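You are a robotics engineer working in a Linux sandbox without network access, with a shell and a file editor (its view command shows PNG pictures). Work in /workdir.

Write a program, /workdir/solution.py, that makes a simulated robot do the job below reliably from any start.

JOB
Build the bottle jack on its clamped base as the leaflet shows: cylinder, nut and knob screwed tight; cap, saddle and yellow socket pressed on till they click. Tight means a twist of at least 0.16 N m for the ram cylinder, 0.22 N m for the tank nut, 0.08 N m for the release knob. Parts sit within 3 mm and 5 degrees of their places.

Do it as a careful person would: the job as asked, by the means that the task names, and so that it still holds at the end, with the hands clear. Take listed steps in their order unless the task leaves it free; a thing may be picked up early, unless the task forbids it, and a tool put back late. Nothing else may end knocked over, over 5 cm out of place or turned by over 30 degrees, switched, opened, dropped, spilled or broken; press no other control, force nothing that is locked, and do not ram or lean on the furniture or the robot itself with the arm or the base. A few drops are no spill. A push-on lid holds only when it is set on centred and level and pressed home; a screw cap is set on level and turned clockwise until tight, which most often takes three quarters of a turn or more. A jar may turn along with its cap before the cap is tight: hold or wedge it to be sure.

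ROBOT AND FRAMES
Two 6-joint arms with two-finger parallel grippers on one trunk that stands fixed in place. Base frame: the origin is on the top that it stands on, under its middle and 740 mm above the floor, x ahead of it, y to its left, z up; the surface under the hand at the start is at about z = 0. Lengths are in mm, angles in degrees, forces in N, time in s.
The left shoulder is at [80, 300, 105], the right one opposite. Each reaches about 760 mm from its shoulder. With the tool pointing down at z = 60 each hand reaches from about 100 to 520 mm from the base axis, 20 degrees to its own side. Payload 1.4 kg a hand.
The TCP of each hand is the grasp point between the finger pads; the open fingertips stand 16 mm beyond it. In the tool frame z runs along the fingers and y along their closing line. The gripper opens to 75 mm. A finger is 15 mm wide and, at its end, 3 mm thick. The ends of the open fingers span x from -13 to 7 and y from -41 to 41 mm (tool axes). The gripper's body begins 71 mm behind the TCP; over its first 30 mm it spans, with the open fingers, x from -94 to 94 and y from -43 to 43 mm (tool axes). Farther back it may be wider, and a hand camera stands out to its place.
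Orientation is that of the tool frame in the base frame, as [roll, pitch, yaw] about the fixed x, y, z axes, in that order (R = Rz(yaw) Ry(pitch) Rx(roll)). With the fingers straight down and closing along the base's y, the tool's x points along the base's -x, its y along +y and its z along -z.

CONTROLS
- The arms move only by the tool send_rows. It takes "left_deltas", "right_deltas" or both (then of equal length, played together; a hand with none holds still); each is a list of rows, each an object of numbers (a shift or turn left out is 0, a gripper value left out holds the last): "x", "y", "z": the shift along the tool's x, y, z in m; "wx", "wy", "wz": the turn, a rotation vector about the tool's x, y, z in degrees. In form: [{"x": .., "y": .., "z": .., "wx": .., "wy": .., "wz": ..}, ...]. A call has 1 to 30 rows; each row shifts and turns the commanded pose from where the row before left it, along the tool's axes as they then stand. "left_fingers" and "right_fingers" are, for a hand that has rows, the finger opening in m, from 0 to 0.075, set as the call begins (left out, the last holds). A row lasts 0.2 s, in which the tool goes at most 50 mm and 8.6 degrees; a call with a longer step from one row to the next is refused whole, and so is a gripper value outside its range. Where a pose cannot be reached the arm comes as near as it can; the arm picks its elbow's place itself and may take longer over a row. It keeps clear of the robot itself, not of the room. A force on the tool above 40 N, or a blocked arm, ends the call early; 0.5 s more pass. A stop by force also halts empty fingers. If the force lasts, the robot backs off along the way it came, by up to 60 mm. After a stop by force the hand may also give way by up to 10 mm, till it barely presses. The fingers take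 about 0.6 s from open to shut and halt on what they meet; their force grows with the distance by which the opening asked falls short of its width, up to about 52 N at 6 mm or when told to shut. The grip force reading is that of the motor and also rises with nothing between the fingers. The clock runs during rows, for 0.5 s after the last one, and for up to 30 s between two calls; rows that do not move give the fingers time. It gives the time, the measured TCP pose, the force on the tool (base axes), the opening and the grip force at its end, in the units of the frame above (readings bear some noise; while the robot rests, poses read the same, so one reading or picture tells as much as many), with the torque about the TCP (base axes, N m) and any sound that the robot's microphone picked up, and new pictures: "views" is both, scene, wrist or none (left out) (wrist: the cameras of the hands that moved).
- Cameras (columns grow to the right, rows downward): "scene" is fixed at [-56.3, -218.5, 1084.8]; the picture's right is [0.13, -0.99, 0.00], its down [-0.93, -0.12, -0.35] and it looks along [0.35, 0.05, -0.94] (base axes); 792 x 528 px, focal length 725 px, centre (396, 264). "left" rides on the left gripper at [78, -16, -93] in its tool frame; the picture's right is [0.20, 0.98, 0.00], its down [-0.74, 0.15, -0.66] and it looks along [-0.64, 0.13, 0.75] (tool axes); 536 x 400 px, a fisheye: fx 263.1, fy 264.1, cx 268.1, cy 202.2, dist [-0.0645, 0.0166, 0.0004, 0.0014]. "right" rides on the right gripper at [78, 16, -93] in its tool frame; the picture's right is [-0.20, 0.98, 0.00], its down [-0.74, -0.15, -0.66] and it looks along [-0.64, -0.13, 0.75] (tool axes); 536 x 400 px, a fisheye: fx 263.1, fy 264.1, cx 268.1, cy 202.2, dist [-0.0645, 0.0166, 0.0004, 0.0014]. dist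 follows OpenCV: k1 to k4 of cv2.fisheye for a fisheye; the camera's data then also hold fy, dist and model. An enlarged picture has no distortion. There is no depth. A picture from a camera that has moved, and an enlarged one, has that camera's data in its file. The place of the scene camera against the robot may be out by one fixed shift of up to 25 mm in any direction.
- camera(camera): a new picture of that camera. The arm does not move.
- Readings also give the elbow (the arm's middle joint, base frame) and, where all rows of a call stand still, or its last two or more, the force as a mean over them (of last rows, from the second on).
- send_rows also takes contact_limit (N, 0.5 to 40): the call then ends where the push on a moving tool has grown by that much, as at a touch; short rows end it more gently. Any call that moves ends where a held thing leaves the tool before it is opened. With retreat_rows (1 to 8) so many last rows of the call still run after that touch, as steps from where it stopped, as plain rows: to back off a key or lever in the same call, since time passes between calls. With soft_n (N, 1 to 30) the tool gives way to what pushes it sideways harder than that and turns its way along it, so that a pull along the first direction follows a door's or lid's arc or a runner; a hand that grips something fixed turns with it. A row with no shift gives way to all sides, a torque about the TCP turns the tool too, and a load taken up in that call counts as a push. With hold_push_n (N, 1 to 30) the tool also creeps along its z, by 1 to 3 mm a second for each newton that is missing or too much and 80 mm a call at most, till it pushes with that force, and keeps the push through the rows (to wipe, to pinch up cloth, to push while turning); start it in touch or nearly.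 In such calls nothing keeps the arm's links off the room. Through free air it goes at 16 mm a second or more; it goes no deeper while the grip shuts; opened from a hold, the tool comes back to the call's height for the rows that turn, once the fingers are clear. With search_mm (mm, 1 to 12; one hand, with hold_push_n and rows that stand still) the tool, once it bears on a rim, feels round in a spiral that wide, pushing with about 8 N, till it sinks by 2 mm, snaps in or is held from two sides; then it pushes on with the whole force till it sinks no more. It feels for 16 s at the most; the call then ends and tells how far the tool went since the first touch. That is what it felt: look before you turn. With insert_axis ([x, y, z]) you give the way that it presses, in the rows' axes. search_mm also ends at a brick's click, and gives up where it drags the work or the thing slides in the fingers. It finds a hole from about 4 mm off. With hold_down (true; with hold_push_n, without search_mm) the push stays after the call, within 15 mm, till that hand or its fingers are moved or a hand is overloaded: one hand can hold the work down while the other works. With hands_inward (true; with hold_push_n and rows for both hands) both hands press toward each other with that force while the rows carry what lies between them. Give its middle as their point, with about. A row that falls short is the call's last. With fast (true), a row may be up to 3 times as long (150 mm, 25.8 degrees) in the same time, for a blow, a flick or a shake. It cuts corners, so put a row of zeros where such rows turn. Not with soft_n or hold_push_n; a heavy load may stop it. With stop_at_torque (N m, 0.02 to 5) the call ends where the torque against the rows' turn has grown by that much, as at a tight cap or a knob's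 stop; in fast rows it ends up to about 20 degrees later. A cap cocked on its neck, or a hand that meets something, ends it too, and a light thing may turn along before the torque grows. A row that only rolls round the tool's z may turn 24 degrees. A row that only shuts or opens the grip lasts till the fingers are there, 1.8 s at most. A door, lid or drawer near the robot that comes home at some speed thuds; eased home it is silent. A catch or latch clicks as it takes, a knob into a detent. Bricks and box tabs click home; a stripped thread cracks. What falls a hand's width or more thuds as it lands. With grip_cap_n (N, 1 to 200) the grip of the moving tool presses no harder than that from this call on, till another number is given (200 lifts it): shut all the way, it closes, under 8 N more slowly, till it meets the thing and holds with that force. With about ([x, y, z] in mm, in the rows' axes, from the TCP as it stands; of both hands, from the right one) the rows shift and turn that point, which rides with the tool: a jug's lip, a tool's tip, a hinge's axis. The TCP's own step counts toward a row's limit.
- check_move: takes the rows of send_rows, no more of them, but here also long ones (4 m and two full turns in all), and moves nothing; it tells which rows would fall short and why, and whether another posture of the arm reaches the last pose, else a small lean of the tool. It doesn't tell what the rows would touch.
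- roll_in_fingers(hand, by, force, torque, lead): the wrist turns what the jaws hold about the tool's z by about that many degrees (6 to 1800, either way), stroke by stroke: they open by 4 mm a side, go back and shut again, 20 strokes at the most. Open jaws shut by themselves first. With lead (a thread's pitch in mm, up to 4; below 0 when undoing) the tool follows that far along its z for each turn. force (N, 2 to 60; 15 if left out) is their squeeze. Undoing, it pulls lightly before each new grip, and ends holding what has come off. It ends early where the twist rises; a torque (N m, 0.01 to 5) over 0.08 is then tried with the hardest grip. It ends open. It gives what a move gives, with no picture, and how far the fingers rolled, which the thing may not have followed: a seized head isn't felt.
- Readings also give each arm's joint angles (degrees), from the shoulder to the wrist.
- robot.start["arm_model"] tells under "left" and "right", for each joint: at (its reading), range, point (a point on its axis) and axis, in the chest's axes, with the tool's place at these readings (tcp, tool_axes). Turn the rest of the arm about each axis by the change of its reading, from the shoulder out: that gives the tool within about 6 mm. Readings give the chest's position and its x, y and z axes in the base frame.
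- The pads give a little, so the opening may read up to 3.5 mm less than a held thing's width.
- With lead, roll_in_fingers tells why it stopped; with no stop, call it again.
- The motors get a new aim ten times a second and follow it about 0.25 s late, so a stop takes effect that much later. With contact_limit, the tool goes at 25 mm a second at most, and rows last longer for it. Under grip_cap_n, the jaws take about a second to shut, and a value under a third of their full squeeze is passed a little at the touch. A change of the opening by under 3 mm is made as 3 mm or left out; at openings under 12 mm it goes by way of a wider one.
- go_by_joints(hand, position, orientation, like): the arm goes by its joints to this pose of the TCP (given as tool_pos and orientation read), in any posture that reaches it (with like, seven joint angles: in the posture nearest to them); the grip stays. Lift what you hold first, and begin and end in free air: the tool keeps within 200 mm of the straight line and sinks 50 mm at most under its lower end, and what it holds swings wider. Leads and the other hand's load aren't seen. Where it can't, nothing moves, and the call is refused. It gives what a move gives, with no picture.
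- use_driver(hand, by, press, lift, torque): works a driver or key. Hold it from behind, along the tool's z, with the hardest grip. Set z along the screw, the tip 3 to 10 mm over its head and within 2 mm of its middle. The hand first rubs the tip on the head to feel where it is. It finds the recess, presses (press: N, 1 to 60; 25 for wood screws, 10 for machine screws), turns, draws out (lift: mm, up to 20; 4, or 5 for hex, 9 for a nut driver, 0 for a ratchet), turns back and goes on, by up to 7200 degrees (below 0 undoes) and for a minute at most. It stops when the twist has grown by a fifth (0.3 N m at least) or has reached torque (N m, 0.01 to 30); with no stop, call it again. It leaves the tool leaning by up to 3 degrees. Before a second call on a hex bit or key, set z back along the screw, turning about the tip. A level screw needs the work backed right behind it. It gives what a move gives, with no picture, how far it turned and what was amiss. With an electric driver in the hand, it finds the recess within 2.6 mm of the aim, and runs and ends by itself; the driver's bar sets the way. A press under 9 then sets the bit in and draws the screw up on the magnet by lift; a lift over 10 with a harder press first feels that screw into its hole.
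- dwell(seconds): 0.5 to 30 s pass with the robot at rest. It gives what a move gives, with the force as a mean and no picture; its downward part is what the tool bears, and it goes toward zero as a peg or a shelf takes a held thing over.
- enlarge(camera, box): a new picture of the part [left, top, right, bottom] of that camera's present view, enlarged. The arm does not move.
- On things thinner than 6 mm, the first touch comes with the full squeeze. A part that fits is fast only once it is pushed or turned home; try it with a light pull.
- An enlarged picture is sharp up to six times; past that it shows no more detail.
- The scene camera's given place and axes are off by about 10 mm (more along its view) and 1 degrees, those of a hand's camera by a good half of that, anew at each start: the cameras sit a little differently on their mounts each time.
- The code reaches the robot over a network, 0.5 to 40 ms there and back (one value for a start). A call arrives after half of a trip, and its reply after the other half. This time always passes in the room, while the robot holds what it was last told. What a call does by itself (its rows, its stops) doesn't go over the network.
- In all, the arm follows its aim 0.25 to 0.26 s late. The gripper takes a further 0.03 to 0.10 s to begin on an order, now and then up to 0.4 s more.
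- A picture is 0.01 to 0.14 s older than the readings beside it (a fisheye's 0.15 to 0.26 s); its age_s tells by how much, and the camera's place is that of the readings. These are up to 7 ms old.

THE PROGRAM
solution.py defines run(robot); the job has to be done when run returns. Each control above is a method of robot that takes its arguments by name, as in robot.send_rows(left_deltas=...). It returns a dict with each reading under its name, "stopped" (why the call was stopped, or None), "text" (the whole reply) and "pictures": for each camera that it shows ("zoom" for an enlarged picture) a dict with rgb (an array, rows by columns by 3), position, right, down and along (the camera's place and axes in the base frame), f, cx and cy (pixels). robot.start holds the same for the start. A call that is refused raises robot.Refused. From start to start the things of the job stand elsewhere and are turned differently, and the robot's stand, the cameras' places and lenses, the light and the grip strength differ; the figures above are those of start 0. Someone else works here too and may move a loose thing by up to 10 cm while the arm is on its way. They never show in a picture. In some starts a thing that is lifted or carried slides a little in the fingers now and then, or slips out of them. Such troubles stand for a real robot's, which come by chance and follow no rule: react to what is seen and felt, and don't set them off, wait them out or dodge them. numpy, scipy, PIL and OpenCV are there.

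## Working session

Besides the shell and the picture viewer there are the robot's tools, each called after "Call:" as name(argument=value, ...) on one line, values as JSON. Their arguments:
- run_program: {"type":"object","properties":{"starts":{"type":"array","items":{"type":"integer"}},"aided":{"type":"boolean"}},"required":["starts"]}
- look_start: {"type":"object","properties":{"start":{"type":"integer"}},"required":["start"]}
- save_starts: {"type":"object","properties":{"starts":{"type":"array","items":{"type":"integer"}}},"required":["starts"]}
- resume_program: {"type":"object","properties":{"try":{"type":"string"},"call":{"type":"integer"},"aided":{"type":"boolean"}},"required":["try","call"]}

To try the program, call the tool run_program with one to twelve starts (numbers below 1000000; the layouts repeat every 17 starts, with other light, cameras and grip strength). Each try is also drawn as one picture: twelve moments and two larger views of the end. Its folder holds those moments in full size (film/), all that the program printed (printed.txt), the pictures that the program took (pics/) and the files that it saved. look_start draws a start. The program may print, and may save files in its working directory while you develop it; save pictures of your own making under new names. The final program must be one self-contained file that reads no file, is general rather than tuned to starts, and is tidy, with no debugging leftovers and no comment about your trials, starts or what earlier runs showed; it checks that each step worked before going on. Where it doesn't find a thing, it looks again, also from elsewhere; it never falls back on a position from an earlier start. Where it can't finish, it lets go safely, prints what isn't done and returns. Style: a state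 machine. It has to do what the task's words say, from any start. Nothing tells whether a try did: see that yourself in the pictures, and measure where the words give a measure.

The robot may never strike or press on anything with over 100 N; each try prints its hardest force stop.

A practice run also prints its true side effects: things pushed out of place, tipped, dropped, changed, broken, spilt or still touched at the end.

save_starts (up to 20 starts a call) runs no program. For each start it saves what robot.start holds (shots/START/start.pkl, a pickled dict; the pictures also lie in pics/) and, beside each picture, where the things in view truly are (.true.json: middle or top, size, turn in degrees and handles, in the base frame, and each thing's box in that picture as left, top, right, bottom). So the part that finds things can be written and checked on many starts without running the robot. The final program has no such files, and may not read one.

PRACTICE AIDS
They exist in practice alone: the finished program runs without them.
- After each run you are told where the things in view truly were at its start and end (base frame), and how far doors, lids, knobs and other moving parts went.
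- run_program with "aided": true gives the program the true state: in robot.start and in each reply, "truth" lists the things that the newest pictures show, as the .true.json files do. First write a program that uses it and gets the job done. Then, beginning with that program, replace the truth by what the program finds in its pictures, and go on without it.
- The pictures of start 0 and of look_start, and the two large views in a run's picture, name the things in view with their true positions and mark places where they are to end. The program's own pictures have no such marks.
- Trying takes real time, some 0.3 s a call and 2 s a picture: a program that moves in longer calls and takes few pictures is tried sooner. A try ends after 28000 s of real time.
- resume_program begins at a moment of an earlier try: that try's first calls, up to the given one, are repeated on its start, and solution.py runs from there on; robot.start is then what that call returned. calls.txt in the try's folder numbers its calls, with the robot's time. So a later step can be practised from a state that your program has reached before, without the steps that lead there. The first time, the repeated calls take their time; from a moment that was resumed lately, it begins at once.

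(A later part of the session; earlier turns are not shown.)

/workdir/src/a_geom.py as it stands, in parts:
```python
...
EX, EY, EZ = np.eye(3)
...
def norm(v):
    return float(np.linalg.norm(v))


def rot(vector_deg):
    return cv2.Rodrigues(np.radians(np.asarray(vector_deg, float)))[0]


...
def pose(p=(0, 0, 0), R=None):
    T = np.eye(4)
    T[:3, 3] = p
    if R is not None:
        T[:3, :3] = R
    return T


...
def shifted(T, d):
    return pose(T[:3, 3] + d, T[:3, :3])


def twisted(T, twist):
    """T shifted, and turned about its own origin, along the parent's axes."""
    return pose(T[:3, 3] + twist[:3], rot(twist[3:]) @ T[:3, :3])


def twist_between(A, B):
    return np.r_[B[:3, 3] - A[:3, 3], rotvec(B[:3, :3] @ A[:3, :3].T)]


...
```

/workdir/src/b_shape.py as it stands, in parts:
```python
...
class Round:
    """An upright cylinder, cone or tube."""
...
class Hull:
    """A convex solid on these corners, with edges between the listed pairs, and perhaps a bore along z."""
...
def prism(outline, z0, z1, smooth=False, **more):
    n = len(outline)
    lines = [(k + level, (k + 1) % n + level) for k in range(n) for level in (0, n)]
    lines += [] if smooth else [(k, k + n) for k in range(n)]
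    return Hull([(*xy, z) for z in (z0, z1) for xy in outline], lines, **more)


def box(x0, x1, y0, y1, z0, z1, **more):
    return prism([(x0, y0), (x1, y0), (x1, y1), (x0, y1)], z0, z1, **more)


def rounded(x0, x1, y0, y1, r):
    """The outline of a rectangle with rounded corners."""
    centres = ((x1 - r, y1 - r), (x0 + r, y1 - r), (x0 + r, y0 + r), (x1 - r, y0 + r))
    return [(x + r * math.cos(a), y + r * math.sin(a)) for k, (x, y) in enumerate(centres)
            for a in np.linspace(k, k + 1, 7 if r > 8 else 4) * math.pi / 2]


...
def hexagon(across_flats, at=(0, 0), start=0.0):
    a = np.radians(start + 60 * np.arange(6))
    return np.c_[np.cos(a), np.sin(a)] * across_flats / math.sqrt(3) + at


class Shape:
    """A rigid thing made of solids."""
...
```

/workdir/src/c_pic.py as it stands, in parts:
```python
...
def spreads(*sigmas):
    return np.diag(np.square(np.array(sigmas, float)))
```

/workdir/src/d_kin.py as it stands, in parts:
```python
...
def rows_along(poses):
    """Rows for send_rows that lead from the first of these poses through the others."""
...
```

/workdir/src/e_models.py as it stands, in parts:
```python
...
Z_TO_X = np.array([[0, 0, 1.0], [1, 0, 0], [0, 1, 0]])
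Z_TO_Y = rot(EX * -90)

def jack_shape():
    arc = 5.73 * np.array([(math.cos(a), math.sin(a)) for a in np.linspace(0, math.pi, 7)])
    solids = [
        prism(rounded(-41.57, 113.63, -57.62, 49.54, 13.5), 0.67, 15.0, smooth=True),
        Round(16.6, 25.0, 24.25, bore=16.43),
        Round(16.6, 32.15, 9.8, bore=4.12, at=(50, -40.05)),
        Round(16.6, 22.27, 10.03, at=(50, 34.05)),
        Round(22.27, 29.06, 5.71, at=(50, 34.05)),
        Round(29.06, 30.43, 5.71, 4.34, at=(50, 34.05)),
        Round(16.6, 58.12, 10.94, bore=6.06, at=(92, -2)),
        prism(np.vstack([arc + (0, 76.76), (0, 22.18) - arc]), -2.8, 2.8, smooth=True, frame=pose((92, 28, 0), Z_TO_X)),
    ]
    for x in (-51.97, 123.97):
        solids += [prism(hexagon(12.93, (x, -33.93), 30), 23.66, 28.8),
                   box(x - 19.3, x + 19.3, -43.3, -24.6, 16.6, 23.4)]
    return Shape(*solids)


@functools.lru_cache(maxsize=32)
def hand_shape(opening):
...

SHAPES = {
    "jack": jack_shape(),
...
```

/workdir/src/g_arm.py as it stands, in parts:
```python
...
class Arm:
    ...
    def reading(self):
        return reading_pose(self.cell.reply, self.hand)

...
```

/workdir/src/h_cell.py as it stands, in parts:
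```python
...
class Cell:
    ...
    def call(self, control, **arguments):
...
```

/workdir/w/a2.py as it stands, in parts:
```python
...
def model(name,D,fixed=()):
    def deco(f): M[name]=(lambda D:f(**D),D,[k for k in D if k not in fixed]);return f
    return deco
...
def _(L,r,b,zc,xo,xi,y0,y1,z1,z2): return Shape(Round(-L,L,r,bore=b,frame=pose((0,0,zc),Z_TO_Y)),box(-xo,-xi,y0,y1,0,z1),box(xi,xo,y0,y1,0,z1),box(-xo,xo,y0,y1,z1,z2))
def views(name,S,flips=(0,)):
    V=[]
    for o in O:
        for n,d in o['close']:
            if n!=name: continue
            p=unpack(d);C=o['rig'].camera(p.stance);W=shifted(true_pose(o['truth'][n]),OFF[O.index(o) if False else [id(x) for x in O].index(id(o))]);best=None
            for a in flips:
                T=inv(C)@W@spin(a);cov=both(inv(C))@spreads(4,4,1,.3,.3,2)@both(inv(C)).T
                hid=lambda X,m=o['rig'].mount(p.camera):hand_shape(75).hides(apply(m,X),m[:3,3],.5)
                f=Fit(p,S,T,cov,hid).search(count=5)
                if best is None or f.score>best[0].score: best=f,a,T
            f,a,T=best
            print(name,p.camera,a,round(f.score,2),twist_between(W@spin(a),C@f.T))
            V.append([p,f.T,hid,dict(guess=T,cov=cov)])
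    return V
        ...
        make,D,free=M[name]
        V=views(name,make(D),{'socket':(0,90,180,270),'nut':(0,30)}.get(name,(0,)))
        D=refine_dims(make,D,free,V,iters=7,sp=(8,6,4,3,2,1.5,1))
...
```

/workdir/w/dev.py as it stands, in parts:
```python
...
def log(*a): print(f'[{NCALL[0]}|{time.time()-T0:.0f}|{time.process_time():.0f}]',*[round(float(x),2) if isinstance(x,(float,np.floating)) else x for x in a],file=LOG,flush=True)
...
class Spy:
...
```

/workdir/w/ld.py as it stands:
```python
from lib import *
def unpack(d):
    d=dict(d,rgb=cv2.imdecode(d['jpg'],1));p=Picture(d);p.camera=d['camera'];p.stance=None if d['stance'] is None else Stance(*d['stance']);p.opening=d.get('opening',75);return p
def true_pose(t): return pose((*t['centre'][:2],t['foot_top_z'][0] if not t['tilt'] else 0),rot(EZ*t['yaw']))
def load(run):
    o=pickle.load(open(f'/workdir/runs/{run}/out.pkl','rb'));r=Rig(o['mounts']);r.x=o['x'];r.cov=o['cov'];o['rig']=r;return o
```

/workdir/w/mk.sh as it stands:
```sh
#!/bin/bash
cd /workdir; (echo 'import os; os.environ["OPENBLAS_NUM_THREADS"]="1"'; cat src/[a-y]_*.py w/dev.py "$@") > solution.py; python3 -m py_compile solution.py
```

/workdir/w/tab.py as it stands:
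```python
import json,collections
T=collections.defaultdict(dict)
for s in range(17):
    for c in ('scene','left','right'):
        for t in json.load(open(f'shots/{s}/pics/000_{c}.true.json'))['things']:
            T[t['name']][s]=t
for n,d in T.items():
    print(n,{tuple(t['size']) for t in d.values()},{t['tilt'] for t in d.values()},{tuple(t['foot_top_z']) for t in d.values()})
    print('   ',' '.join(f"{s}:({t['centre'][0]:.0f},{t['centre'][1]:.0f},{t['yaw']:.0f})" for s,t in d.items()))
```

View /workdir/w/t.png

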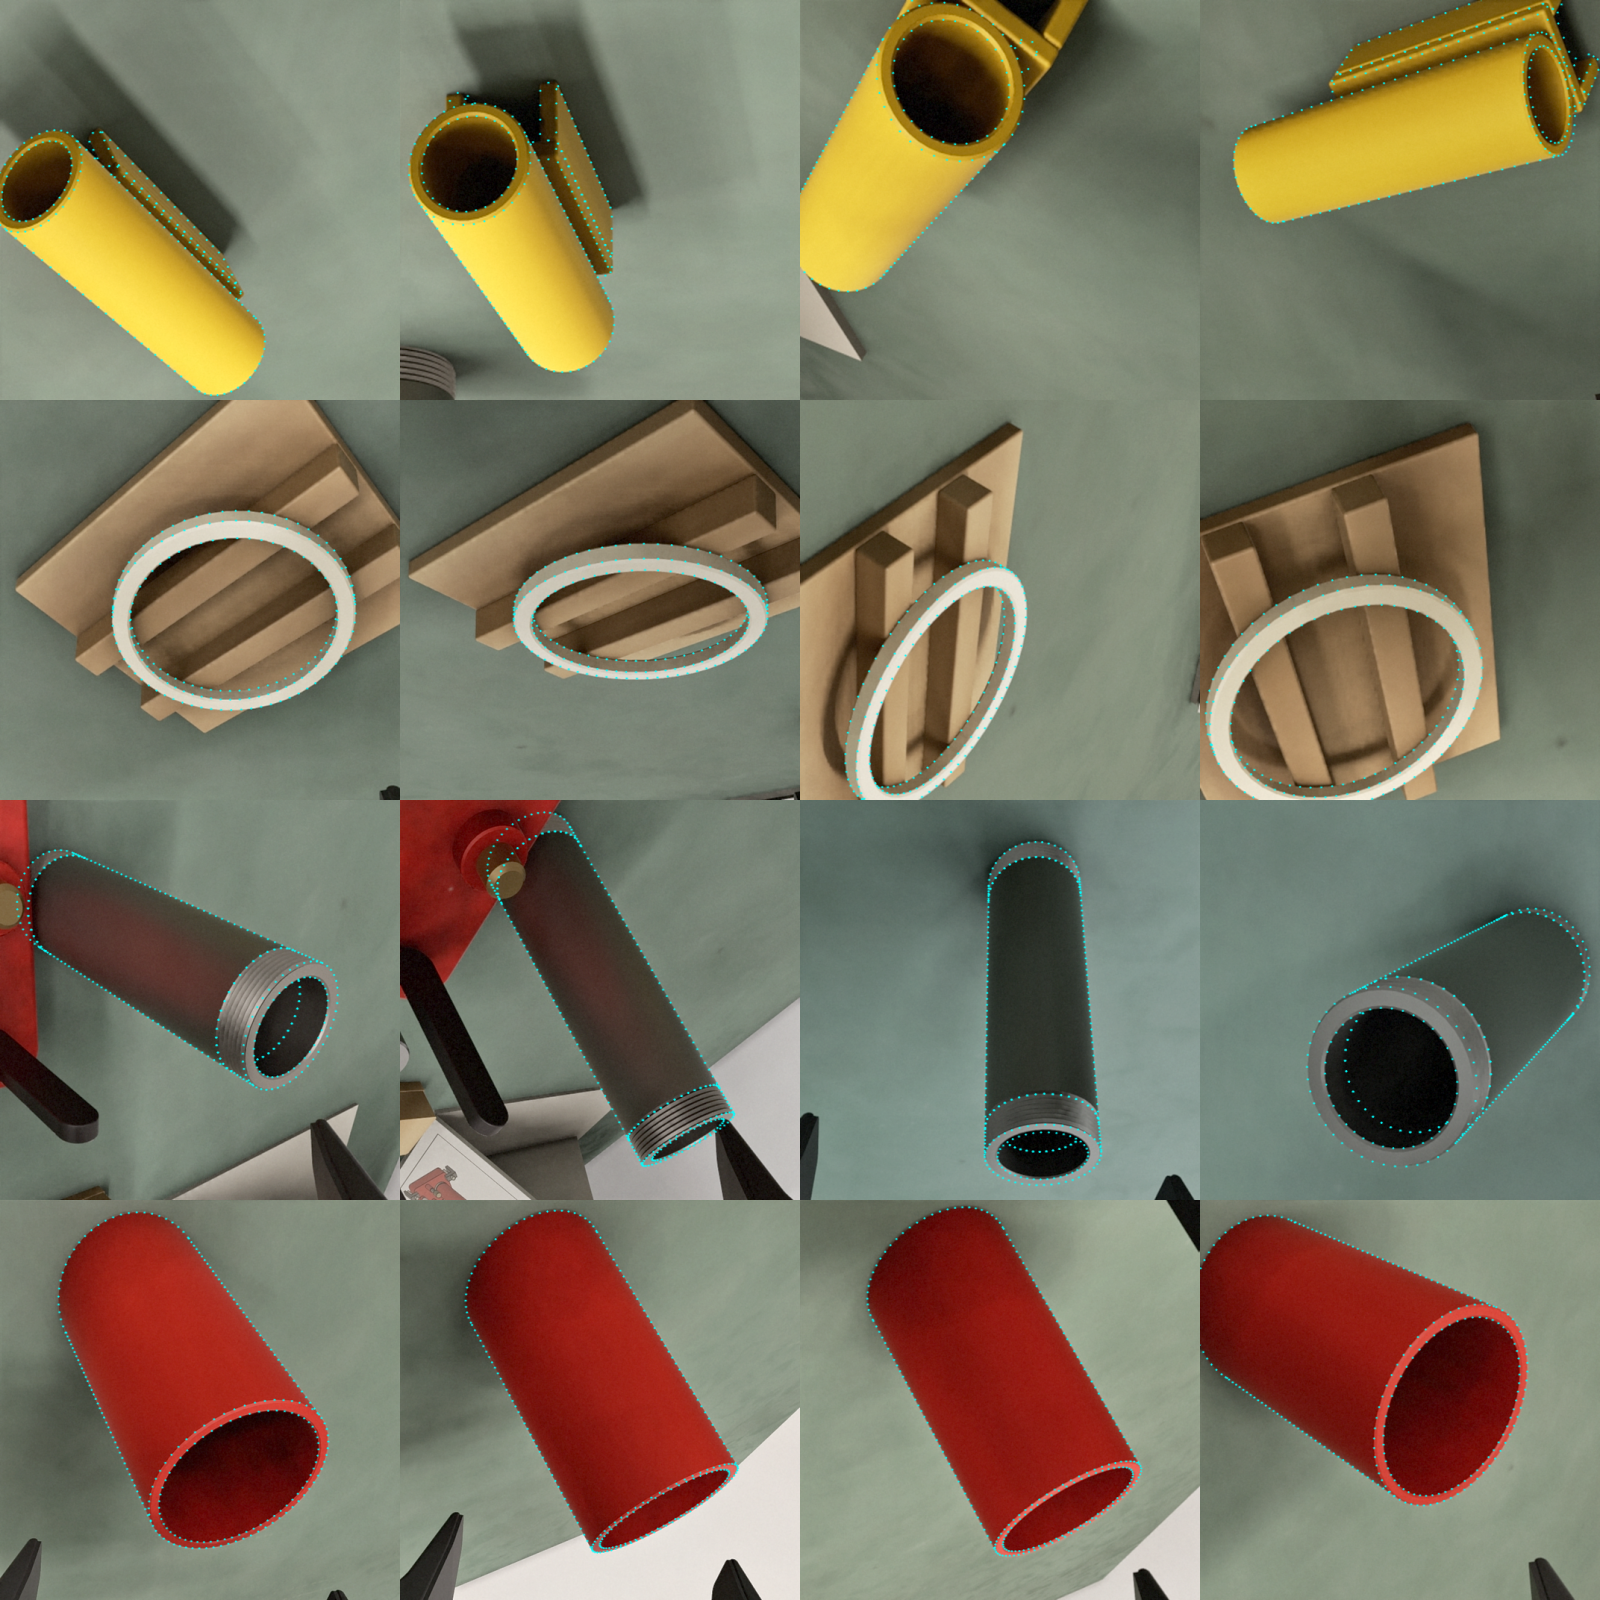

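```bash
cd /workdir/w && python3 - <<'E'
s=open('a2.py').read()
s=s.replace("def views(","""@model('cylinder',dict(r=16,b=12.4,H=112,z1=8,z2=102,r0=15.6,r2=15.6,r3=15),('r','H'))
def _(r,b,H,z1,z2,r0,r2,r3): return Shape(Round(0,z1,r0),Round(z1,z2,r),Round(z2,H-.8,r2),Round(H-.8,H,r2,r3,bore=b))
@model('rack',dict(w=32,l=93,H=26,r1=6.6,y1=-65,r2=13,y2=-7,r3=17,y3=56,z1=6),('l',))
def _(w,l,H,r1,y1,r2,y2,r3,y3,z1): return Shape(box(-w,w,-l,l,0,H),Round(H-.01,H,r1,at=(0,y1)),Round(H-.01,H,r2,at=(0,y2)),Round(H-.01,H,r3,at=(0,y3)))
@model('rest',dict(w=40,l=36,z1=4,a=8,b=16,H=12,e=36),('w',))
def _(w,l,z1,a,b,H,e): return Shape(box(-w,w,-l,l,0,z1),box(-b,-a,-e,e,z1,H),box(a,b,-e,e,z1,H),Round(H,H+3.1,29,bore=24.9))
@model('stand',dict(w=45,l=32,z1=4,a=-3,H=22,b=15,c=38,z2=12,hx=-24,hr=4.2,a0=-45),('w',))
def _(w,l,z1,a,H,b,c,z2,hx,hr,a0): return Shape(box(-w,w,-l,l,0,z1),box(a0,a,-l,l,z1,H),box(b,c,-l,l,z1,z2),Round(H-.01,H,hr,at=(hx,0)))
@model('leaflet',dict(w=210,y0=-96,y1=40,H=265,z0=1),('w',))
def _(w,y0,y1,H,z0): return Shape(Hull([(-w,y0,z0),(w,y0,z0),(w,y1,H),(-w,y1,H),(0,90,0)],[(0,1),(1,2),(2,3),(3,0)]))
def views(""").replace("'nut':(0,30)","'nut':(0,30),'rest':(0,90),'stand':(0,180),'rack':(0,180),'leaflet':(0,180)").replace("spreads(4,4,1","spreads(6,6,1")
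open('a2.py','w').write(s)
E
python3 a2.py cylinder | tail -1;  python3 a2.py ram plunger rack rest stand leaflet | grep -v '^[0-5] ' | cut -c1-150; python3 -c "
import cv2;i=cv2.imread('t.png');cv2.imwrite('t.png',cv2.resize(i,None,fx=.75,fy=.75,interpolation=cv2.INTER_AREA))"
```

```text
b=12.47 z1=7.57(±0.10) z2=102.17 r0=15.98 r2=16.01 r3=15.52
ram left 0 0.71 [-7.52  2.03  1.85 -0.46  0.27 -0.  ]
ram left 0 0.66 [-8.18  3.39  1.45 -0.11  0.2  -0.  ]
ram left 0 0.62 [-7.38  4.34  0.36  0.16  0.03 -0.  ]
ram left 0 0.7 [ 0.14 -0.72  1.74 -0.33  0.3  -0.  ]
ram left 0 0.66 [-1.31  1.71  0.82  0.03  0.22  0.  ]
ram left 0 0.59 [-0.76  0.5   0.76 -0.01  0.   -0.  ]
ram right 0 0.43 [ 6.42 -4.06 -0.2  -0.1   0.16  0.02]
ram right 0 0.69 [ 2.12 -3.79  1.65  0.03  0.23  0.  ]
ram right 0 0.63 [ 3.47 -4.15  1.61  0.01 -0.02  0.  ]
6 0.685 0.43
z1=132.82 r1=10.90 z2=134.08 r2=6.94 z3=140.79 r3=5.75
plunger left 0 0.74 [-6.91  4.35  5.28 -0.06  0.25  0.12]
plunger left 0 0.69 [-6.76  4.9   3.34 -0.39 -0.44  0.  ]
plunger left 0 0.78 [-9.49  5.1   1.37  0.4  -0.25  0.  ]
plunger left 0 0.81 [-1.68  2.97  6.07  0.4   0.67 -0.  ]
plunger left 0 0.7 [-1.58  0.97  2.7  -0.51 -0.29 -0.02]
plunger left 0 0.7 [-0.72  2.41  0.92 -0.35 -0.14  0.  ]
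plunger right 0 0.77 [ 0.56  0.58  4.06 -0.03 -0.24  0.  ]
plunger right 0 0.65 [ 1.67 -1.03  1.38 -0.19 -0.56  0.01]
6 0.769 0.683
r=5.93 z1=58.48 r1=4.46
rack left 0 0.65 [-6.05  4.16  0.01 -0.07  0.07  1.37]
rack left 0 0.66 [-6.18  3.29  0.07 -0.08  0.15  1.18]
rack left 0 0.77 [-5.52  4.16  1.06 -0.1   0.01  1.35]
rack left 0 0.65 [ 0.97 -0.1  -0.31  0.05  0.02  0.08]
rack left 0 0.66 [ 1.29  0.93 -0.17  0.16 -0.    0.11]
rack left 0 0.76 [ 2.57 -0.77  0.57  0.01 -0.27  0.15]
rack right 0 0.61 [ 5.25 -3.91 -0.25 -0.54 -0.4  -0.79]
rack right 0 0.63 [ 4.33 -4.69 -0.04 -0.1  -0.23 -0.8 ]
rack right 0 0.68 [ 4.36 -4.47 -0.32 -0.1  -0.23 -0.67]
6 0.805 0.723
w=31.91 H=26.09 r1=6.96 y1=-65.04 r2=13.04 y2=-7.07(±0.05) r3=16.75 y3=59.09 z1=6.02(±3.00)
rest right 0 0.56 [ 5.43  1.77  0.43 -0.04  0.1   1.57]
rest right 0 0.55 [ 6.13  2.64  1.3   0.05 -0.04  1.64]
rest right 90 0.54 [ 4.02  2.39  1.67 -0.01  0.27  1.66]
rest right 90 0.6 [-2.    1.03  1.69  0.05  0.16 -0.46]
rest right 90 0.58 [-0.45  1.18  1.35  0.   -0.01  1.09]
rest right 90 0.57 [-2.69  1.96  2.09  0.18  0.09 -0.3 ]
rest right 0 0.59 [-3.96 -3.17  1.73 -0.05  0.12 -1.52]
rest right 90 0.56 [-3.62 -1.81  1.26 -0.09 -0.11 -1.08]
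rest right 90 0.52 [-4.08 -0.76  0.95  0.21 -0.12 -1.46]
6 0.578 0.498
l=35.95 z1=3.09 a=8.19 b=15.85 H=11.62 e=36.10(±0.05)
stand right 0 0.53 [ 4.81  7.04 -0.23  0.04 -0.12  1.35]
stand right 0 0.59 [ 5.19  8.66 -0.46 -0.07 -0.08  1.43]
stand right 0 0.47 [4.31 5.87 1.36 0.1  0.1  1.53]
stand right 0 0.6 [ 0.46 -0.22  0.31 -0.15 -0.16 -0.36]
stand right 0 0.49 [ 0.51  3.94 -2.32  0.02  0.02  0.16]
stand right 0 0.49 [-0.22  1.44  0.83 -0.27  0.08  0.04]
stand right 0 0.55 [-2.91 -3.21  0.85 -0.39 -0.01 -1.03]
stand right 0 0.57 [-3.8  -4.97 -0.47  0.03 -0.08 -1.22]
stand right 0 0.49 [ 4.15 -6.61 -2.43 -0.14 -0.15 -1.23]
6 0.823 0.782
l=31.94 z1=5.79 a=-5.07 H=22.23 b=14.11 c=38.02 z2=11.88 hx=-24.94 hr=4.39 a0=-44.91
leaflet right 0 0.62 [11.27 10.91 -0.06 -0.62  0.85  0.92]
leaflet right 0 0.63 [10.44 11.46 -0.2  -0.19  0.23  1.12]
leaflet right 0 0.74 [ 2.82 -1.89  4.53  0.83  1.8   1.31]
leaflet right 0 0.56 [ 8.8  -5.93 -2.81 -0.05  0.14 -0.11]
leaflet right 0 0.84 [-4.78 -5.12  6.67  0.68  1.84 -0.02]
leaflet right 0 0.79 [-2.91 -6.14  4.05  0.23 -0.03 -0.73]
6 0.854 0.682
y0=-93.33(±1.61) y1=57.50(±1.66) H=265.05(±0.43) z0=5.61(±0.47)
```

View /workdir/w/t.png

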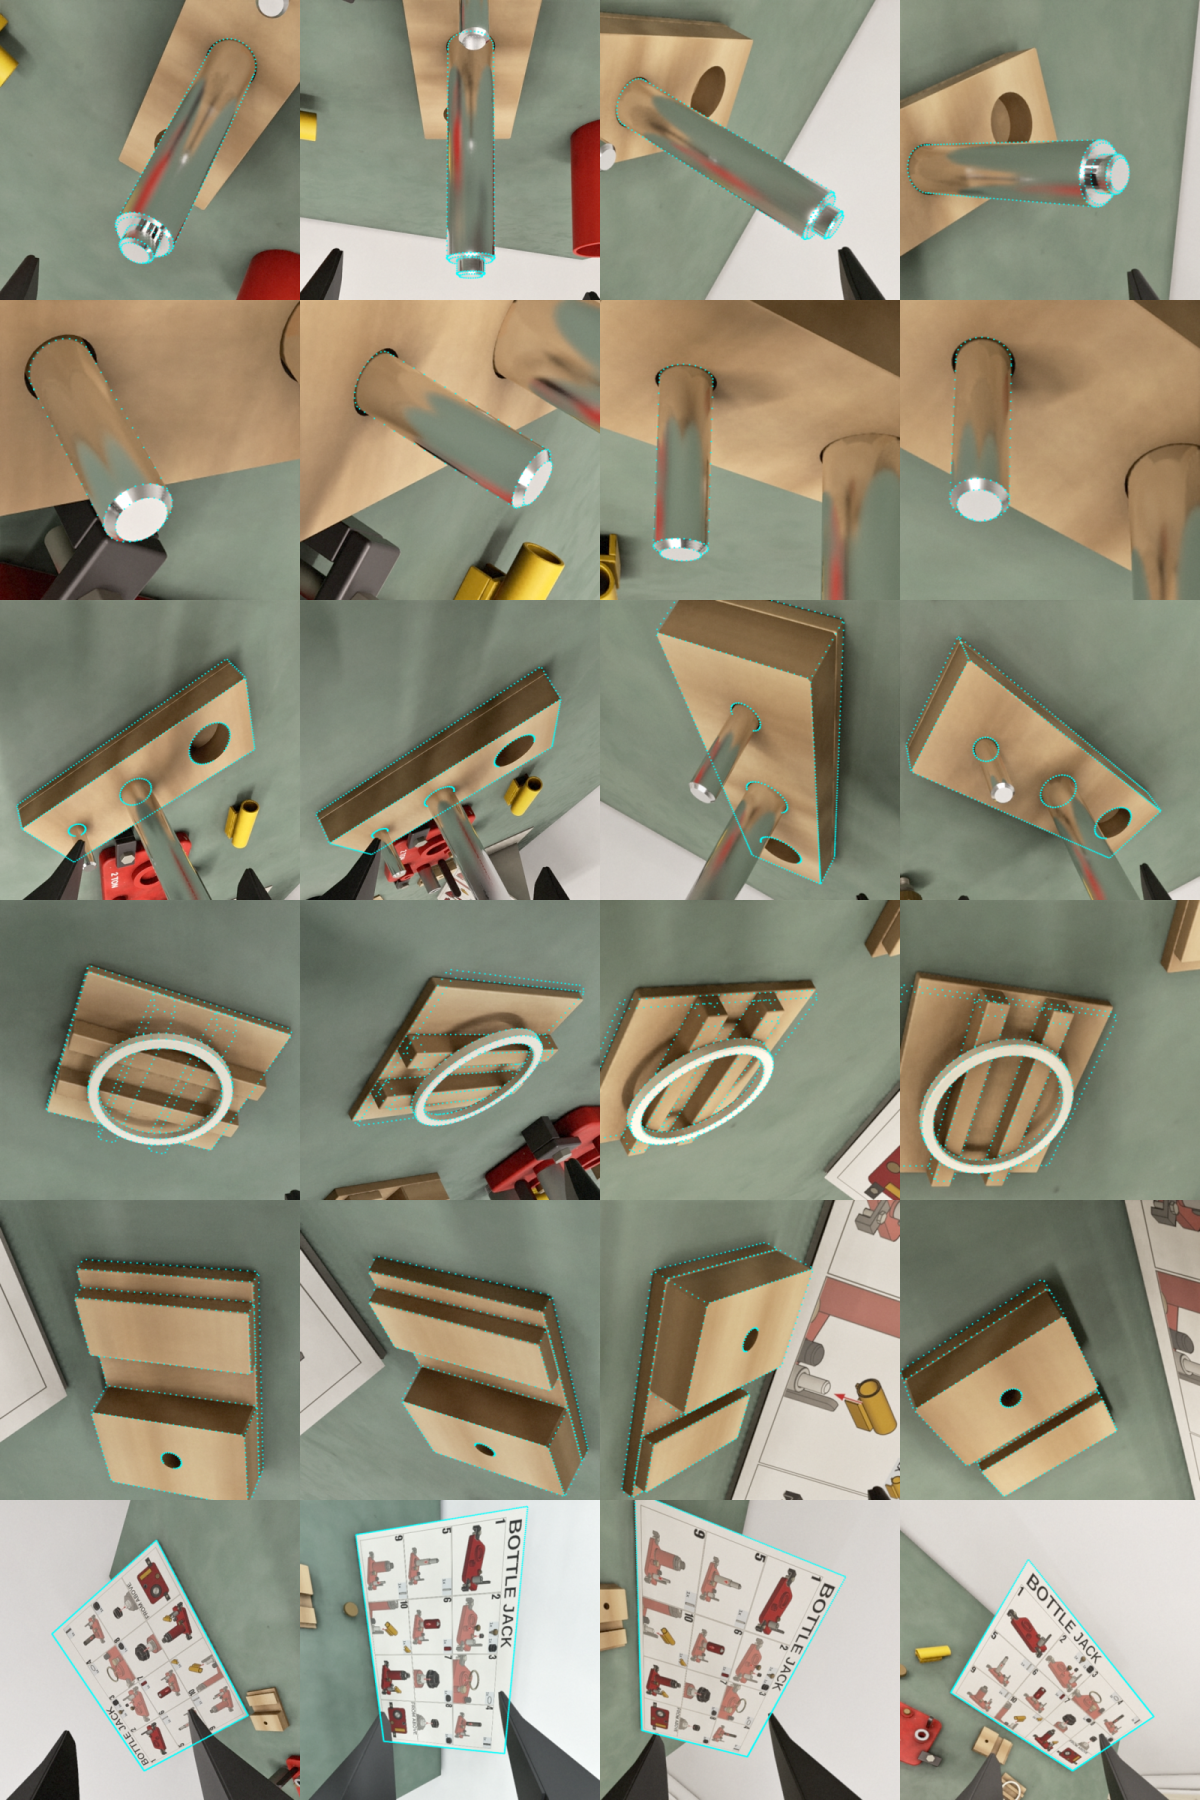

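```bash
cd /workdir && python3 - <<'E'
s=open('w/a2.py').read()
s=s.replace("box(-b,-a,-e,e,z1,H),box(a,b,-e,e,z1,H)","box(-e,e,-b,-a,z1,H),box(-e,e,a,b,z1,H)").replace("e=36)","e=39.9)").replace("'rest':(0,90),","")
open('w/a2.py','w').write(s)
s=open('src/e_models.py').read()
a=s.index('def jack_shape');b=s.index('@functools')
s=s[:a]+'''def jack_shape():
    arc = 5.73 * np.array([(math.cos(a), math.sin(a)) for a in np.linspace(0, math.pi, 7)])
    solids = [
        prism(rounded(-41.6, 113.6, -57.6, 49.6, 13.5), 2.3, 16.6, smooth=True),
        Hull(prism(rounded(-40, 112, -56, 48, 12), 10, 18).corners),
        Round(18.2, 26.6, 24.25, bore=16.43),
        Round(18.2, 33.75, 9.8, bore=4.12, at=(50, -40)),
        Round(18.2, 23.9, 10, at=(50, 34)),
        Round(23.9, 30.65, 5.71, at=(50, 34)),
        Round(30.65, 32, 5.71, 4.34, at=(50, 34)),
        Round(18.2, 59.7, 10.94, bore=6.06, at=(92, -2)),
        prism(np.vstack([arc + (0, 78.35), (0, 23.8) - arc]), -2.8, 2.8, smooth=True, frame=pose((92, 28, 0), Z_TO_X)),
    ]
    for x in (-52, 124):
        solids += [prism(hexagon(12.93, (x, -34), 30), 25.25, 30.4), box(x - 19.3, x + 19.3, -43.3, -24.6, 18.2, 25)]
    return Shape(*solids)


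'''+s[b:s.index('SHAPES = {')]+'''def mouth(r, z, at):
    """The rim of a hole in a top face."""
    return Round(z - 0.01, z, r, at=at)


SHAPES = {
    "jack": jack_shape(),
    "knob": Shape(Round(0.5, 11.5, 3.97), Round(11.5, 14.55, 7.05), Round(14.55, 22.25, 4.5),
                  Round(22.25, 32, 11.85), Round(32, 33, 11.85, 11.05)),
    "cap": Shape(Round(0, 7.8, 9, bore=6), Round(7.8, 13.46, 9), Round(13.46, 15, 9, 7.5)),
    "seal": Shape(Round(0.2, 3.25, 29, bore=24.9)),
    "cylinder": Shape(Round(0, 7.6, 16, bore=12.47), Round(7.6, 102.2, 16, bore=12.47),
                      Round(102.2, 111.2, 16, bore=12.47), Round(111.2, 112, 16, 15.5, bore=12.47)),
    "ram": Shape(Round(0, 1.2, 10.9, 12), Round(1.2, 132.8, 12), Round(132.8, 134, 12, 10.9),
                 Round(134, 140.8, 6.95), Round(140.8, 142, 6.95, 5.75)),
    "tank": Shape(Round(0.15, 99.85, 28, bore=24.92)),
    "nut": Shape(Round(0.3, 9.6, 28, bore=16.4), prism(hexagon(43.5), 9.6, 22.7, bore=12.87)),
    "saddle": Shape(Round(0, 7.85, 15, bore=7.3), Round(7.85, 15, 15)),
    "plunger": Shape(Round(0, 1.5, 4.5, 5.95), Round(1.5, 58.5, 5.95), Round(58.5, 60, 5.95, 4.5)),
    "socket": Shape(Round(-32, 32, 9.55, bore=7.5, frame=pose((0, 0, 22.3), Z_TO_Y)), box(-9.1, -6.4, -14, 31.9, 0, 9.9),
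                    box(6.4, 9.1, -14, 31.9, 0, 9.9), box(-9.1, 9.1, -14, 31.9, 9.9, 13.1)),
    "rack": Shape(box(-32, 32, -93, 93, 0, 26), mouth(7, 26, (0, -65)), mouth(13, 26, (0, -7)), mouth(16.8, 26, (0, 59))),
    "rest": Shape(box(-40, 40, -36, 36, 0, 4), box(-40, 40, -14, -6, 4, 12), box(-40, 40, 6, 14, 4, 12)),
    "stand": Shape(box(-45, 45, -32, 32, 0, 6), box(-45, -5, -32, 32, 6, 22), box(14, 38, -32, 32, 6, 12),
                   mouth(4.4, 22, (-25, 0))),
    "leaflet": Shape(Hull([(-210, -94, 6), (210, -94, 6), (210, 56, 264), (-210, 56, 264), (-210, 100, 0), (210, 100, 0),
                           (-210, -94, 0), (210, -94, 0)], [(0, 1), (1, 2), (2, 3), (3, 0)])),
}


'''
open('src/e_models.py','w').write(s)
E
cd w; python3 a2.py rest | tail -2; cat > exp3.py <<'E'
def run(robot):
    robot=Spy(robot);c=Cell(robot);rng=np.random.default_rng(0);a=c.arms['right']
    cmd=[a.reading()];data=[]
    def go(goals,rest=1,**k):
        rows=rows_along([cmd[0]]+list(goals))+[{}]*rest
        if len(goals): cmd[0]=goals[-1]
        r=c.call('send_rows',right_deltas=rows,**k);data.append((cmd[0],a.reading(),r['right_joint angles'],r['right_ft_force'],r['right_wrist_torque'],r.get('right_mean force'),rest));return r
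    def to(G,**k):
        w=twist_between(cmd[0],G);n=int(max(norm(w[:3])/30,norm(w[3:])/6))+1;S=cmd[0]
        return go([twisted(S,w*(i+1)/n) for i in range(n)],**k)
    H=pose((380,-330,110),rot(EZ*15)@rot(EY*-25)@np.diag([-1.,1,-1]))
    to(H,right_fingers=0.0)
    for i in range(4): go([],rest=2)
    for i in range(50): to(twisted(H,rng.normal(0,1,6)*(3,3,3,1,1,1)))
    for ax in range(3):
        for i in list(range(8))+list(range(8,-1,-1)): to(shifted(H,np.eye(3)[ax]*i*.7))
    pickle.dump(data,open('out.pkl','wb'))
    def show(n,r): log(n,r['t'],r['right_tool_pos'],r['right_orientation'],'F',r['right_ft_force'],r.get('right_mean force'),r['right_wrist_torque'],r['stopped'],'|',[l for l in r['text'].split('\n') if not l.startswith(('left','right','chest','t:'))],[k for k in r if not k.startswith(('left','right','chest'))])
    H=shifted(H,(0,0,-60));show('above',to(H))
    def down(d,n,rest=0,**k):
        v=a.reading()[:3,:3].T@(0,0,-d/1000);return c.call('send_rows',right_deltas=[dict(x=v[0],y=v[1],z=v[2])]*n+[{}]*rest,**k)
    show('contact',down(2,30,contact_limit=6))
    show('still',down(0,3))
    for i in range(6): show('push',down(1.5,1,2))
    for i in range(10): show('back',down(-1.5,1,2))
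    ax=[float(v) for v in a.reading()[:3,:3].T@(0,0,-1)]
    for k in (dict(hold_push_n=5,insert_axis=ax),dict(hold_push_n=15,insert_axis=ax),dict(hold_push_n=10,insert_axis=ax,search_mm=3)):
        try:
            show(str(k),down(0,10,**k));show('still',down(0,3));show('up',down(-2,3,2))
        except Setback as e: log(e)
    down(-10,5)
E
./mk.sh w/exp3.py; python3 tab.py | head -30
```

```text
6 0.749 0.667
l=35.90 z1=3.92 a=8.26 b=15.78 H=12.62 e=39.93Traceback (most recent call last):
  File "/workdir/w/tab.py", line 5, in <module>
    for t in json.load(open(f'shots/{s}/pics/000_{c}.true.json'))['things']:
                       ~~~~^^^^^^^^^^^^^^^^^^^^^^^^^^^^^^^^^^^^^
FileNotFoundError: [Errno 2] No such file or directory: 'shots/0/pics/000_scene.true.json'
```

Call:
run_program(starts=[0], aided=true)

```text
start 0: the program ran to its end; ended at 157 s after 135 calls; force stops 0; side effects: none; picture: runs/009_start0/film.png
truly, at the start (base frame, mm): tank seal middle [282.0, -246.0, 14.0], turned -81.0 degrees; jack ram middle [345.0, 170.0, 77.0], turned -59.0 degrees; oil tank middle [410.0, 345.0, 50.0], turned -23.0 degrees; pump plunger middle [295.0, 140.0, 36.0], turned -59.0 degrees; overload valve cap middle [285.0, -39.0, 8.0], turned 4.0 degrees; release knob middle [260.0, -119.0, 17.0], turned 131.0 degrees; ram cylinder middle [442.0, -23.0, 56.0], turned 68.0 degrees; tank nut middle [113.0, 35.0, 12.0], turned -74.0 degrees; jack saddle middle [210.0, -67.0, 8.0], turned 104.0 degrees; handle socket middle [484.0, 89.0, 16.0], turned -169.0 degrees; valve stand middle [430.0, -200.0, 11.0], turned -90.0 degrees; tube rack middle [351.0, 174.0, 13.0], turned -59.0 degrees; seal rest middle [282.0, -246.0, 6.0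], turned -81.0 degrees; leaflet middle [599.0, -386.0, 133.0], turned -84.0 degrees
truly, at the end (base frame, mm): tank seal middle [282.0, -246.0, 14.0], turned -81.0 degrees; jack ram middle [345.0, 170.0, 77.0], turned -59.0 degrees; oil tank middle [410.0, 345.0, 50.0], turned -23.0 degrees; pump plunger middle [295.0, 140.0, 36.0], turned -59.0 degrees; overload valve cap middle [285.0, -39.0, 8.0], turned 4.0 degrees; release knob middle [260.0, -119.0, 17.0], turned 131.0 degrees; ram cylinder middle [442.0, -23.0, 56.0], turned 68.0 degrees; tank nut middle [113.0, 35.0, 12.0], turned -74.0 degrees; jack saddle middle [210.0, -67.0, 8.0], turned 104.0 degrees; handle socket middle [484.0, 89.0, 16.0], turned -169.0 degrees; seal rest middle [282.0, -246.0, 6.0], turned -81.0 degrees; valve stand middle [430.0, -200.0, 11.0], turned -90.0 degrees; tube rack middle [351.0, 174.0, 13.0], turned -59.0 degrees; leaflet middle [599.0, -386.0, 133.0], turned -84.0 degrees
```

```bash
cd /workdir && sed -i 's/box(-40, 40, -14, -6, 4, 12), box(-40, 40, 6, 14, 4, 12)/box(-40, 40, -16, -8, 4, 12), box(-40, 40, 8, 16, 4, 12)/' src/e_models.py; cut -c1-420 runs/009_start0/log.txt | sed "s/\['t', 'stopped'.*//" | head -40
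```

```text
[107|42|1] above 101.3 [379.9, -330.1, 52.5] [-179.8, 25.3, -165.1] F [0.4, 0.6, 0.1] None [-0.04, 0.01, -0.04] None | [] ['stopped', 'text', 't', 'truth', 'pictures']
[108|44|1] contact 106.1 [378.9, -330.8, 15.6] [-180.0, 24.9, -165.2] F [-1.2, 0.5, 0.2] None [0.0, 0.04, 0.03] stopped in row 22 (right hand): the force on the tool changed by as much as was asked; the commanded pose now lies on the row's line, as far along as the tool got | ["stopped in row 22 (right hand): the force on the tool changed by as much as was asked; the commanded pose now lies on the row's line, as far 
[109|45|1] still 107.3 [378.9, -330.8, 15.6] [-180.0, 24.9, -165.2] F [-0.8, 1.1, 1.5] [-0.89, 0.38, 0.72] [-0.01, 0.05, -0.03] None | [] ['stopped', 'text', 't', 'truth', 'pictures']
[110|45|1] push 108.4 [380.4, -331.1, 15.1] [-179.9, 25.2, -165.1] F [0.6, 0.1, 1.2] [1.21, 0.23, 1.72] [-0.02, 0.05, -0.06] None | [] ['stopped', 'text', 't', 'truth', 'pictures']
[111|46|1] push 109.5 [380.4, -330.8, 15.0] [-179.9, 25.2, -165.1] F [0.2, -0.1, 2.6] [-0.24, 0.22, 3.09] [0.0, 0.04, 0.0] None | [] ['stopped', 'text', 't', 'truth', 'pictures']
[112|46|1] push 110.7 [380.4, -331.0, 14.9] [-179.9, 25.2, -165.1] F [1.1, 0.3, 4.0] [0.68, 0.17, 4.2] [0.03, 0.06, -0.02] None | [] ['stopped', 'text', 't', 'truth', 'pictures']
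[113|47|1] push 111.8 [380.4, -330.8, 14.8] [-179.9, 25.2, -165.1] F [0.7, -0.9, 5.8] [-0.46, -0.21, 6.09] [-0.07, 0.02, 0.03] None | [] ['stopped', 'text', 't', 'truth', 'pictures']
[114|47|1] push 112.9 [380.5, -330.6, 14.8] [-179.9, 25.2, -165.0] F [-0.8, 0.2, 6.1] [-0.28, -0.29, 6.93] [0.03, 0.05, -0.06] None | [] ['stopped', 'text', 't', 'truth', 'pictures']
[115|48|1] push 114.1 [380.4, -331.0, 14.7] [-179.9, 25.2, -165.1] F [-0.6, 0.2, 7.6] [-0.54, 0.3, 7.43] [-0.05, 0.1, 0.0] None | [] ['stopped', 'text', 't', 'truth', 'pictures']
[116|48|1] back 115.2 [380.4, -331.0, 14.8] [-179.9, 25.2, -165.1] F [0.8, -1.0, 5.6] [0.37, -0.05, 5.09] [-0.04, 0.11, 0.0] None | [] ['stopped', 'text', 't', 'truth', 'pictures']
[117|48|1] back 116.3 [380.4, -331.2, 14.9] [-179.9, 25.2, -165.1] F [-0.8, 0.5, 3.8] [-0.06, 0.14, 3.09] [-0.03, 0.11, -0.04] None | [] ['stopped', 'text', 't', 'truth', 'pictures']
[118|49|1] back 117.5 [380.4, -330.8, 14.9] [-179.9, 25.2, -165.1] F [0.0, -0.1, 3.3] [0.48, -0.14, 2.36] [-0.01, 0.07, 0.02] None | [] ['stopped', 'text', 't', 'truth', 'pictures']
[119|49|1] back 118.6 [380.4, -330.6, 15.0] [-179.9, 25.2, -165.1] F [0.1, 0.0, 3.0] [-0.83, 0.07, 1.4] [-0.04, 0.02, -0.03] None | [] ['stopped', 'text', 't', 'truth', 'pictures']
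[120|50|1] back 119.7 [380.4, -330.9, 15.1] [-179.9, 25.2, -165.1] F [0.2, -0.1, 0.8] [0.58, -0.08, -0.11] [-0.04, 0.0, 0.0] None | [] ['stopped', 'text', 't', 'truth', 'pictures']
[121|50|1] back 120.9 [380.2, -330.5, 15.3] [-179.9, 25.2, -165.1] F [-0.6, -1.3, -1.1] [-0.05, -0.02, -1.4] [-0.01, -0.01, 0.02] None | [] ['stopped', 'text', 't', 'truth', 'pictures']
[122|51|1] back 122.0 [378.8, -330.7, 15.4] [179.9, 24.9, -165.2] F [0.3, -0.3, -1.2] [0.18, -0.08, -1.06] [-0.05, -0.04, 0.0] None | [] ['stopped', 'text', 't', 'truth', 'pictures']
[123|51|1] back 123.1 [379.3, -330.5, 16.3] [179.9, 24.8, -165.2] F [-0.7, 0.8, -0.4] [-0.06, 0.01, -0.99] [-0.01, -0.02, 0.01] None | [] ['stopped', 'text', 't', 'truth', 'pictures']
[124|51|1] back 124.3 [378.0, -330.6, 18.1] [179.9, 24.8, -165.2] F [0.7, 0.6, 0.0] [0.0, 0.23, -1.42] [0.0, 0.01, -0.01] None | [] ['stopped', 'text', 't', 'truth', 'pictures']
[125|52|1] back 125.4 [377.7, -330.7, 18.9] [179.8, 24.7, -165.2] F [0.4, -0.7, -1.6] [0.0, 0.2, -1.8] [-0.04, -0.03, 0.0] None | [] ['stopped', 'text', 't', 'truth', 'pictures']
[126|53|1] {'hold_push_n': 5, 'insert_axis': [0.4178670738010767, -0.0031712853556258996, 0.908502642584004]} 127.9 [379.8, -331.1, 14.7] [-179.9, 25.3, -165.1] F [-0.9, -0.2, 6.5] [-0.71, -0.16, 5.29] [-0.08, 0.02, 0.02] None | [] ['stopped', 'text', 't', 'truth', 'pictures']
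[127|54|1] still 129.1 [379.8, -331.1, 14.7] [-179.9, 25.3, -165.1] F [-1.3, 0.5, 6.2] [-0.95, 0.16, 6.65] [0.0, 0.14, -0.01] None | [] ['stopped', 'text', 't', 'truth', 'pictures']
[128|54|1] up 130.6 [379.7, -331.2, 15.0] [-179.9, 25.4, -165.2] F [-0.5, 0.5, 0.9] [-1.17, 0.52, 0.41] [-0.06, -0.04, -0.03] None | [] ['stopped', 'text', 't', 'truth', 'pictures']
[129|55|1] {'hold_push_n': 15, 'insert_axis': [0.4178670738010767, -0.0031712853556258996, 0.908502642584004]} 133.1 [379.8, -331.0, 14.0] [-179.8, 25.6, -165.1] F [-4.3, -0.7, 16.2] [-3.08, 0.05, 14.16] [-0.06, 0.14, 0.01] None | [] ['stopped', 'text', 't', 'truth', 'pictures']
[130|55|1] still 134.3 [379.8, -331.0, 14.0] [-179.8, 25.6, -165.1] F [-3.7, 0.6, 16.2] [-3.46, 0.04, 15.77] [-0.05, 0.14, -0.01] None | [] ['stopped', 'text', 't', 'truth', 'pictures']
[131|56|1] up 135.8 [379.7, -330.9, 14.3] [-179.8, 25.6, -165.1] F [-1.8, 0.3, 11.1] [-2.73, 0.13, 10.01] [-0.05, 0.06, 0.01] None | [] ['stopped', 'text', 't', 'truth', 'pictures']
[132|64|1] {'hold_push_n': 10, 'insert_axis': [0.4178670738010767, -0.0031712853556258996, 0.908502642584004], 'search_mm': 3} 152.5 [380.2, -330.5, 14.2] [-179.9, 26.2, -165.9] F [-4.6, -0.5, 9.0] [-4.06, -0.22, 10.25] [0.02, 0.07, 0.05] None | ['the right tool went since the first touch: [0.5, -0.1, 0.0]'] ['stopped', 'text', 't', 'the right tool went since the first touch', 'truth', 'pictures']
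[133|64|1] still 153.7 [380.2, -330.6, 14.2] [-179.9, 26.2, -165.9] F [-3.8, 0.7, 11.0] [-4.42, 0.17, 10.59] [0.0, -0.01, 0.05] None | [] ['stopped', 'text', 't', 'truth', 'pictures']
[134|65|1] up 155.2 [380.2, -330.8, 14.5] [179.9, 26.2, -165.5] F [-3.5, 0.4, 4.7] [-3.51, 0.69, 4.21] [-0.02, -0.01, -0.02] None | [] ['stopped', 'text', 't', 'truth', 'pictures']
```

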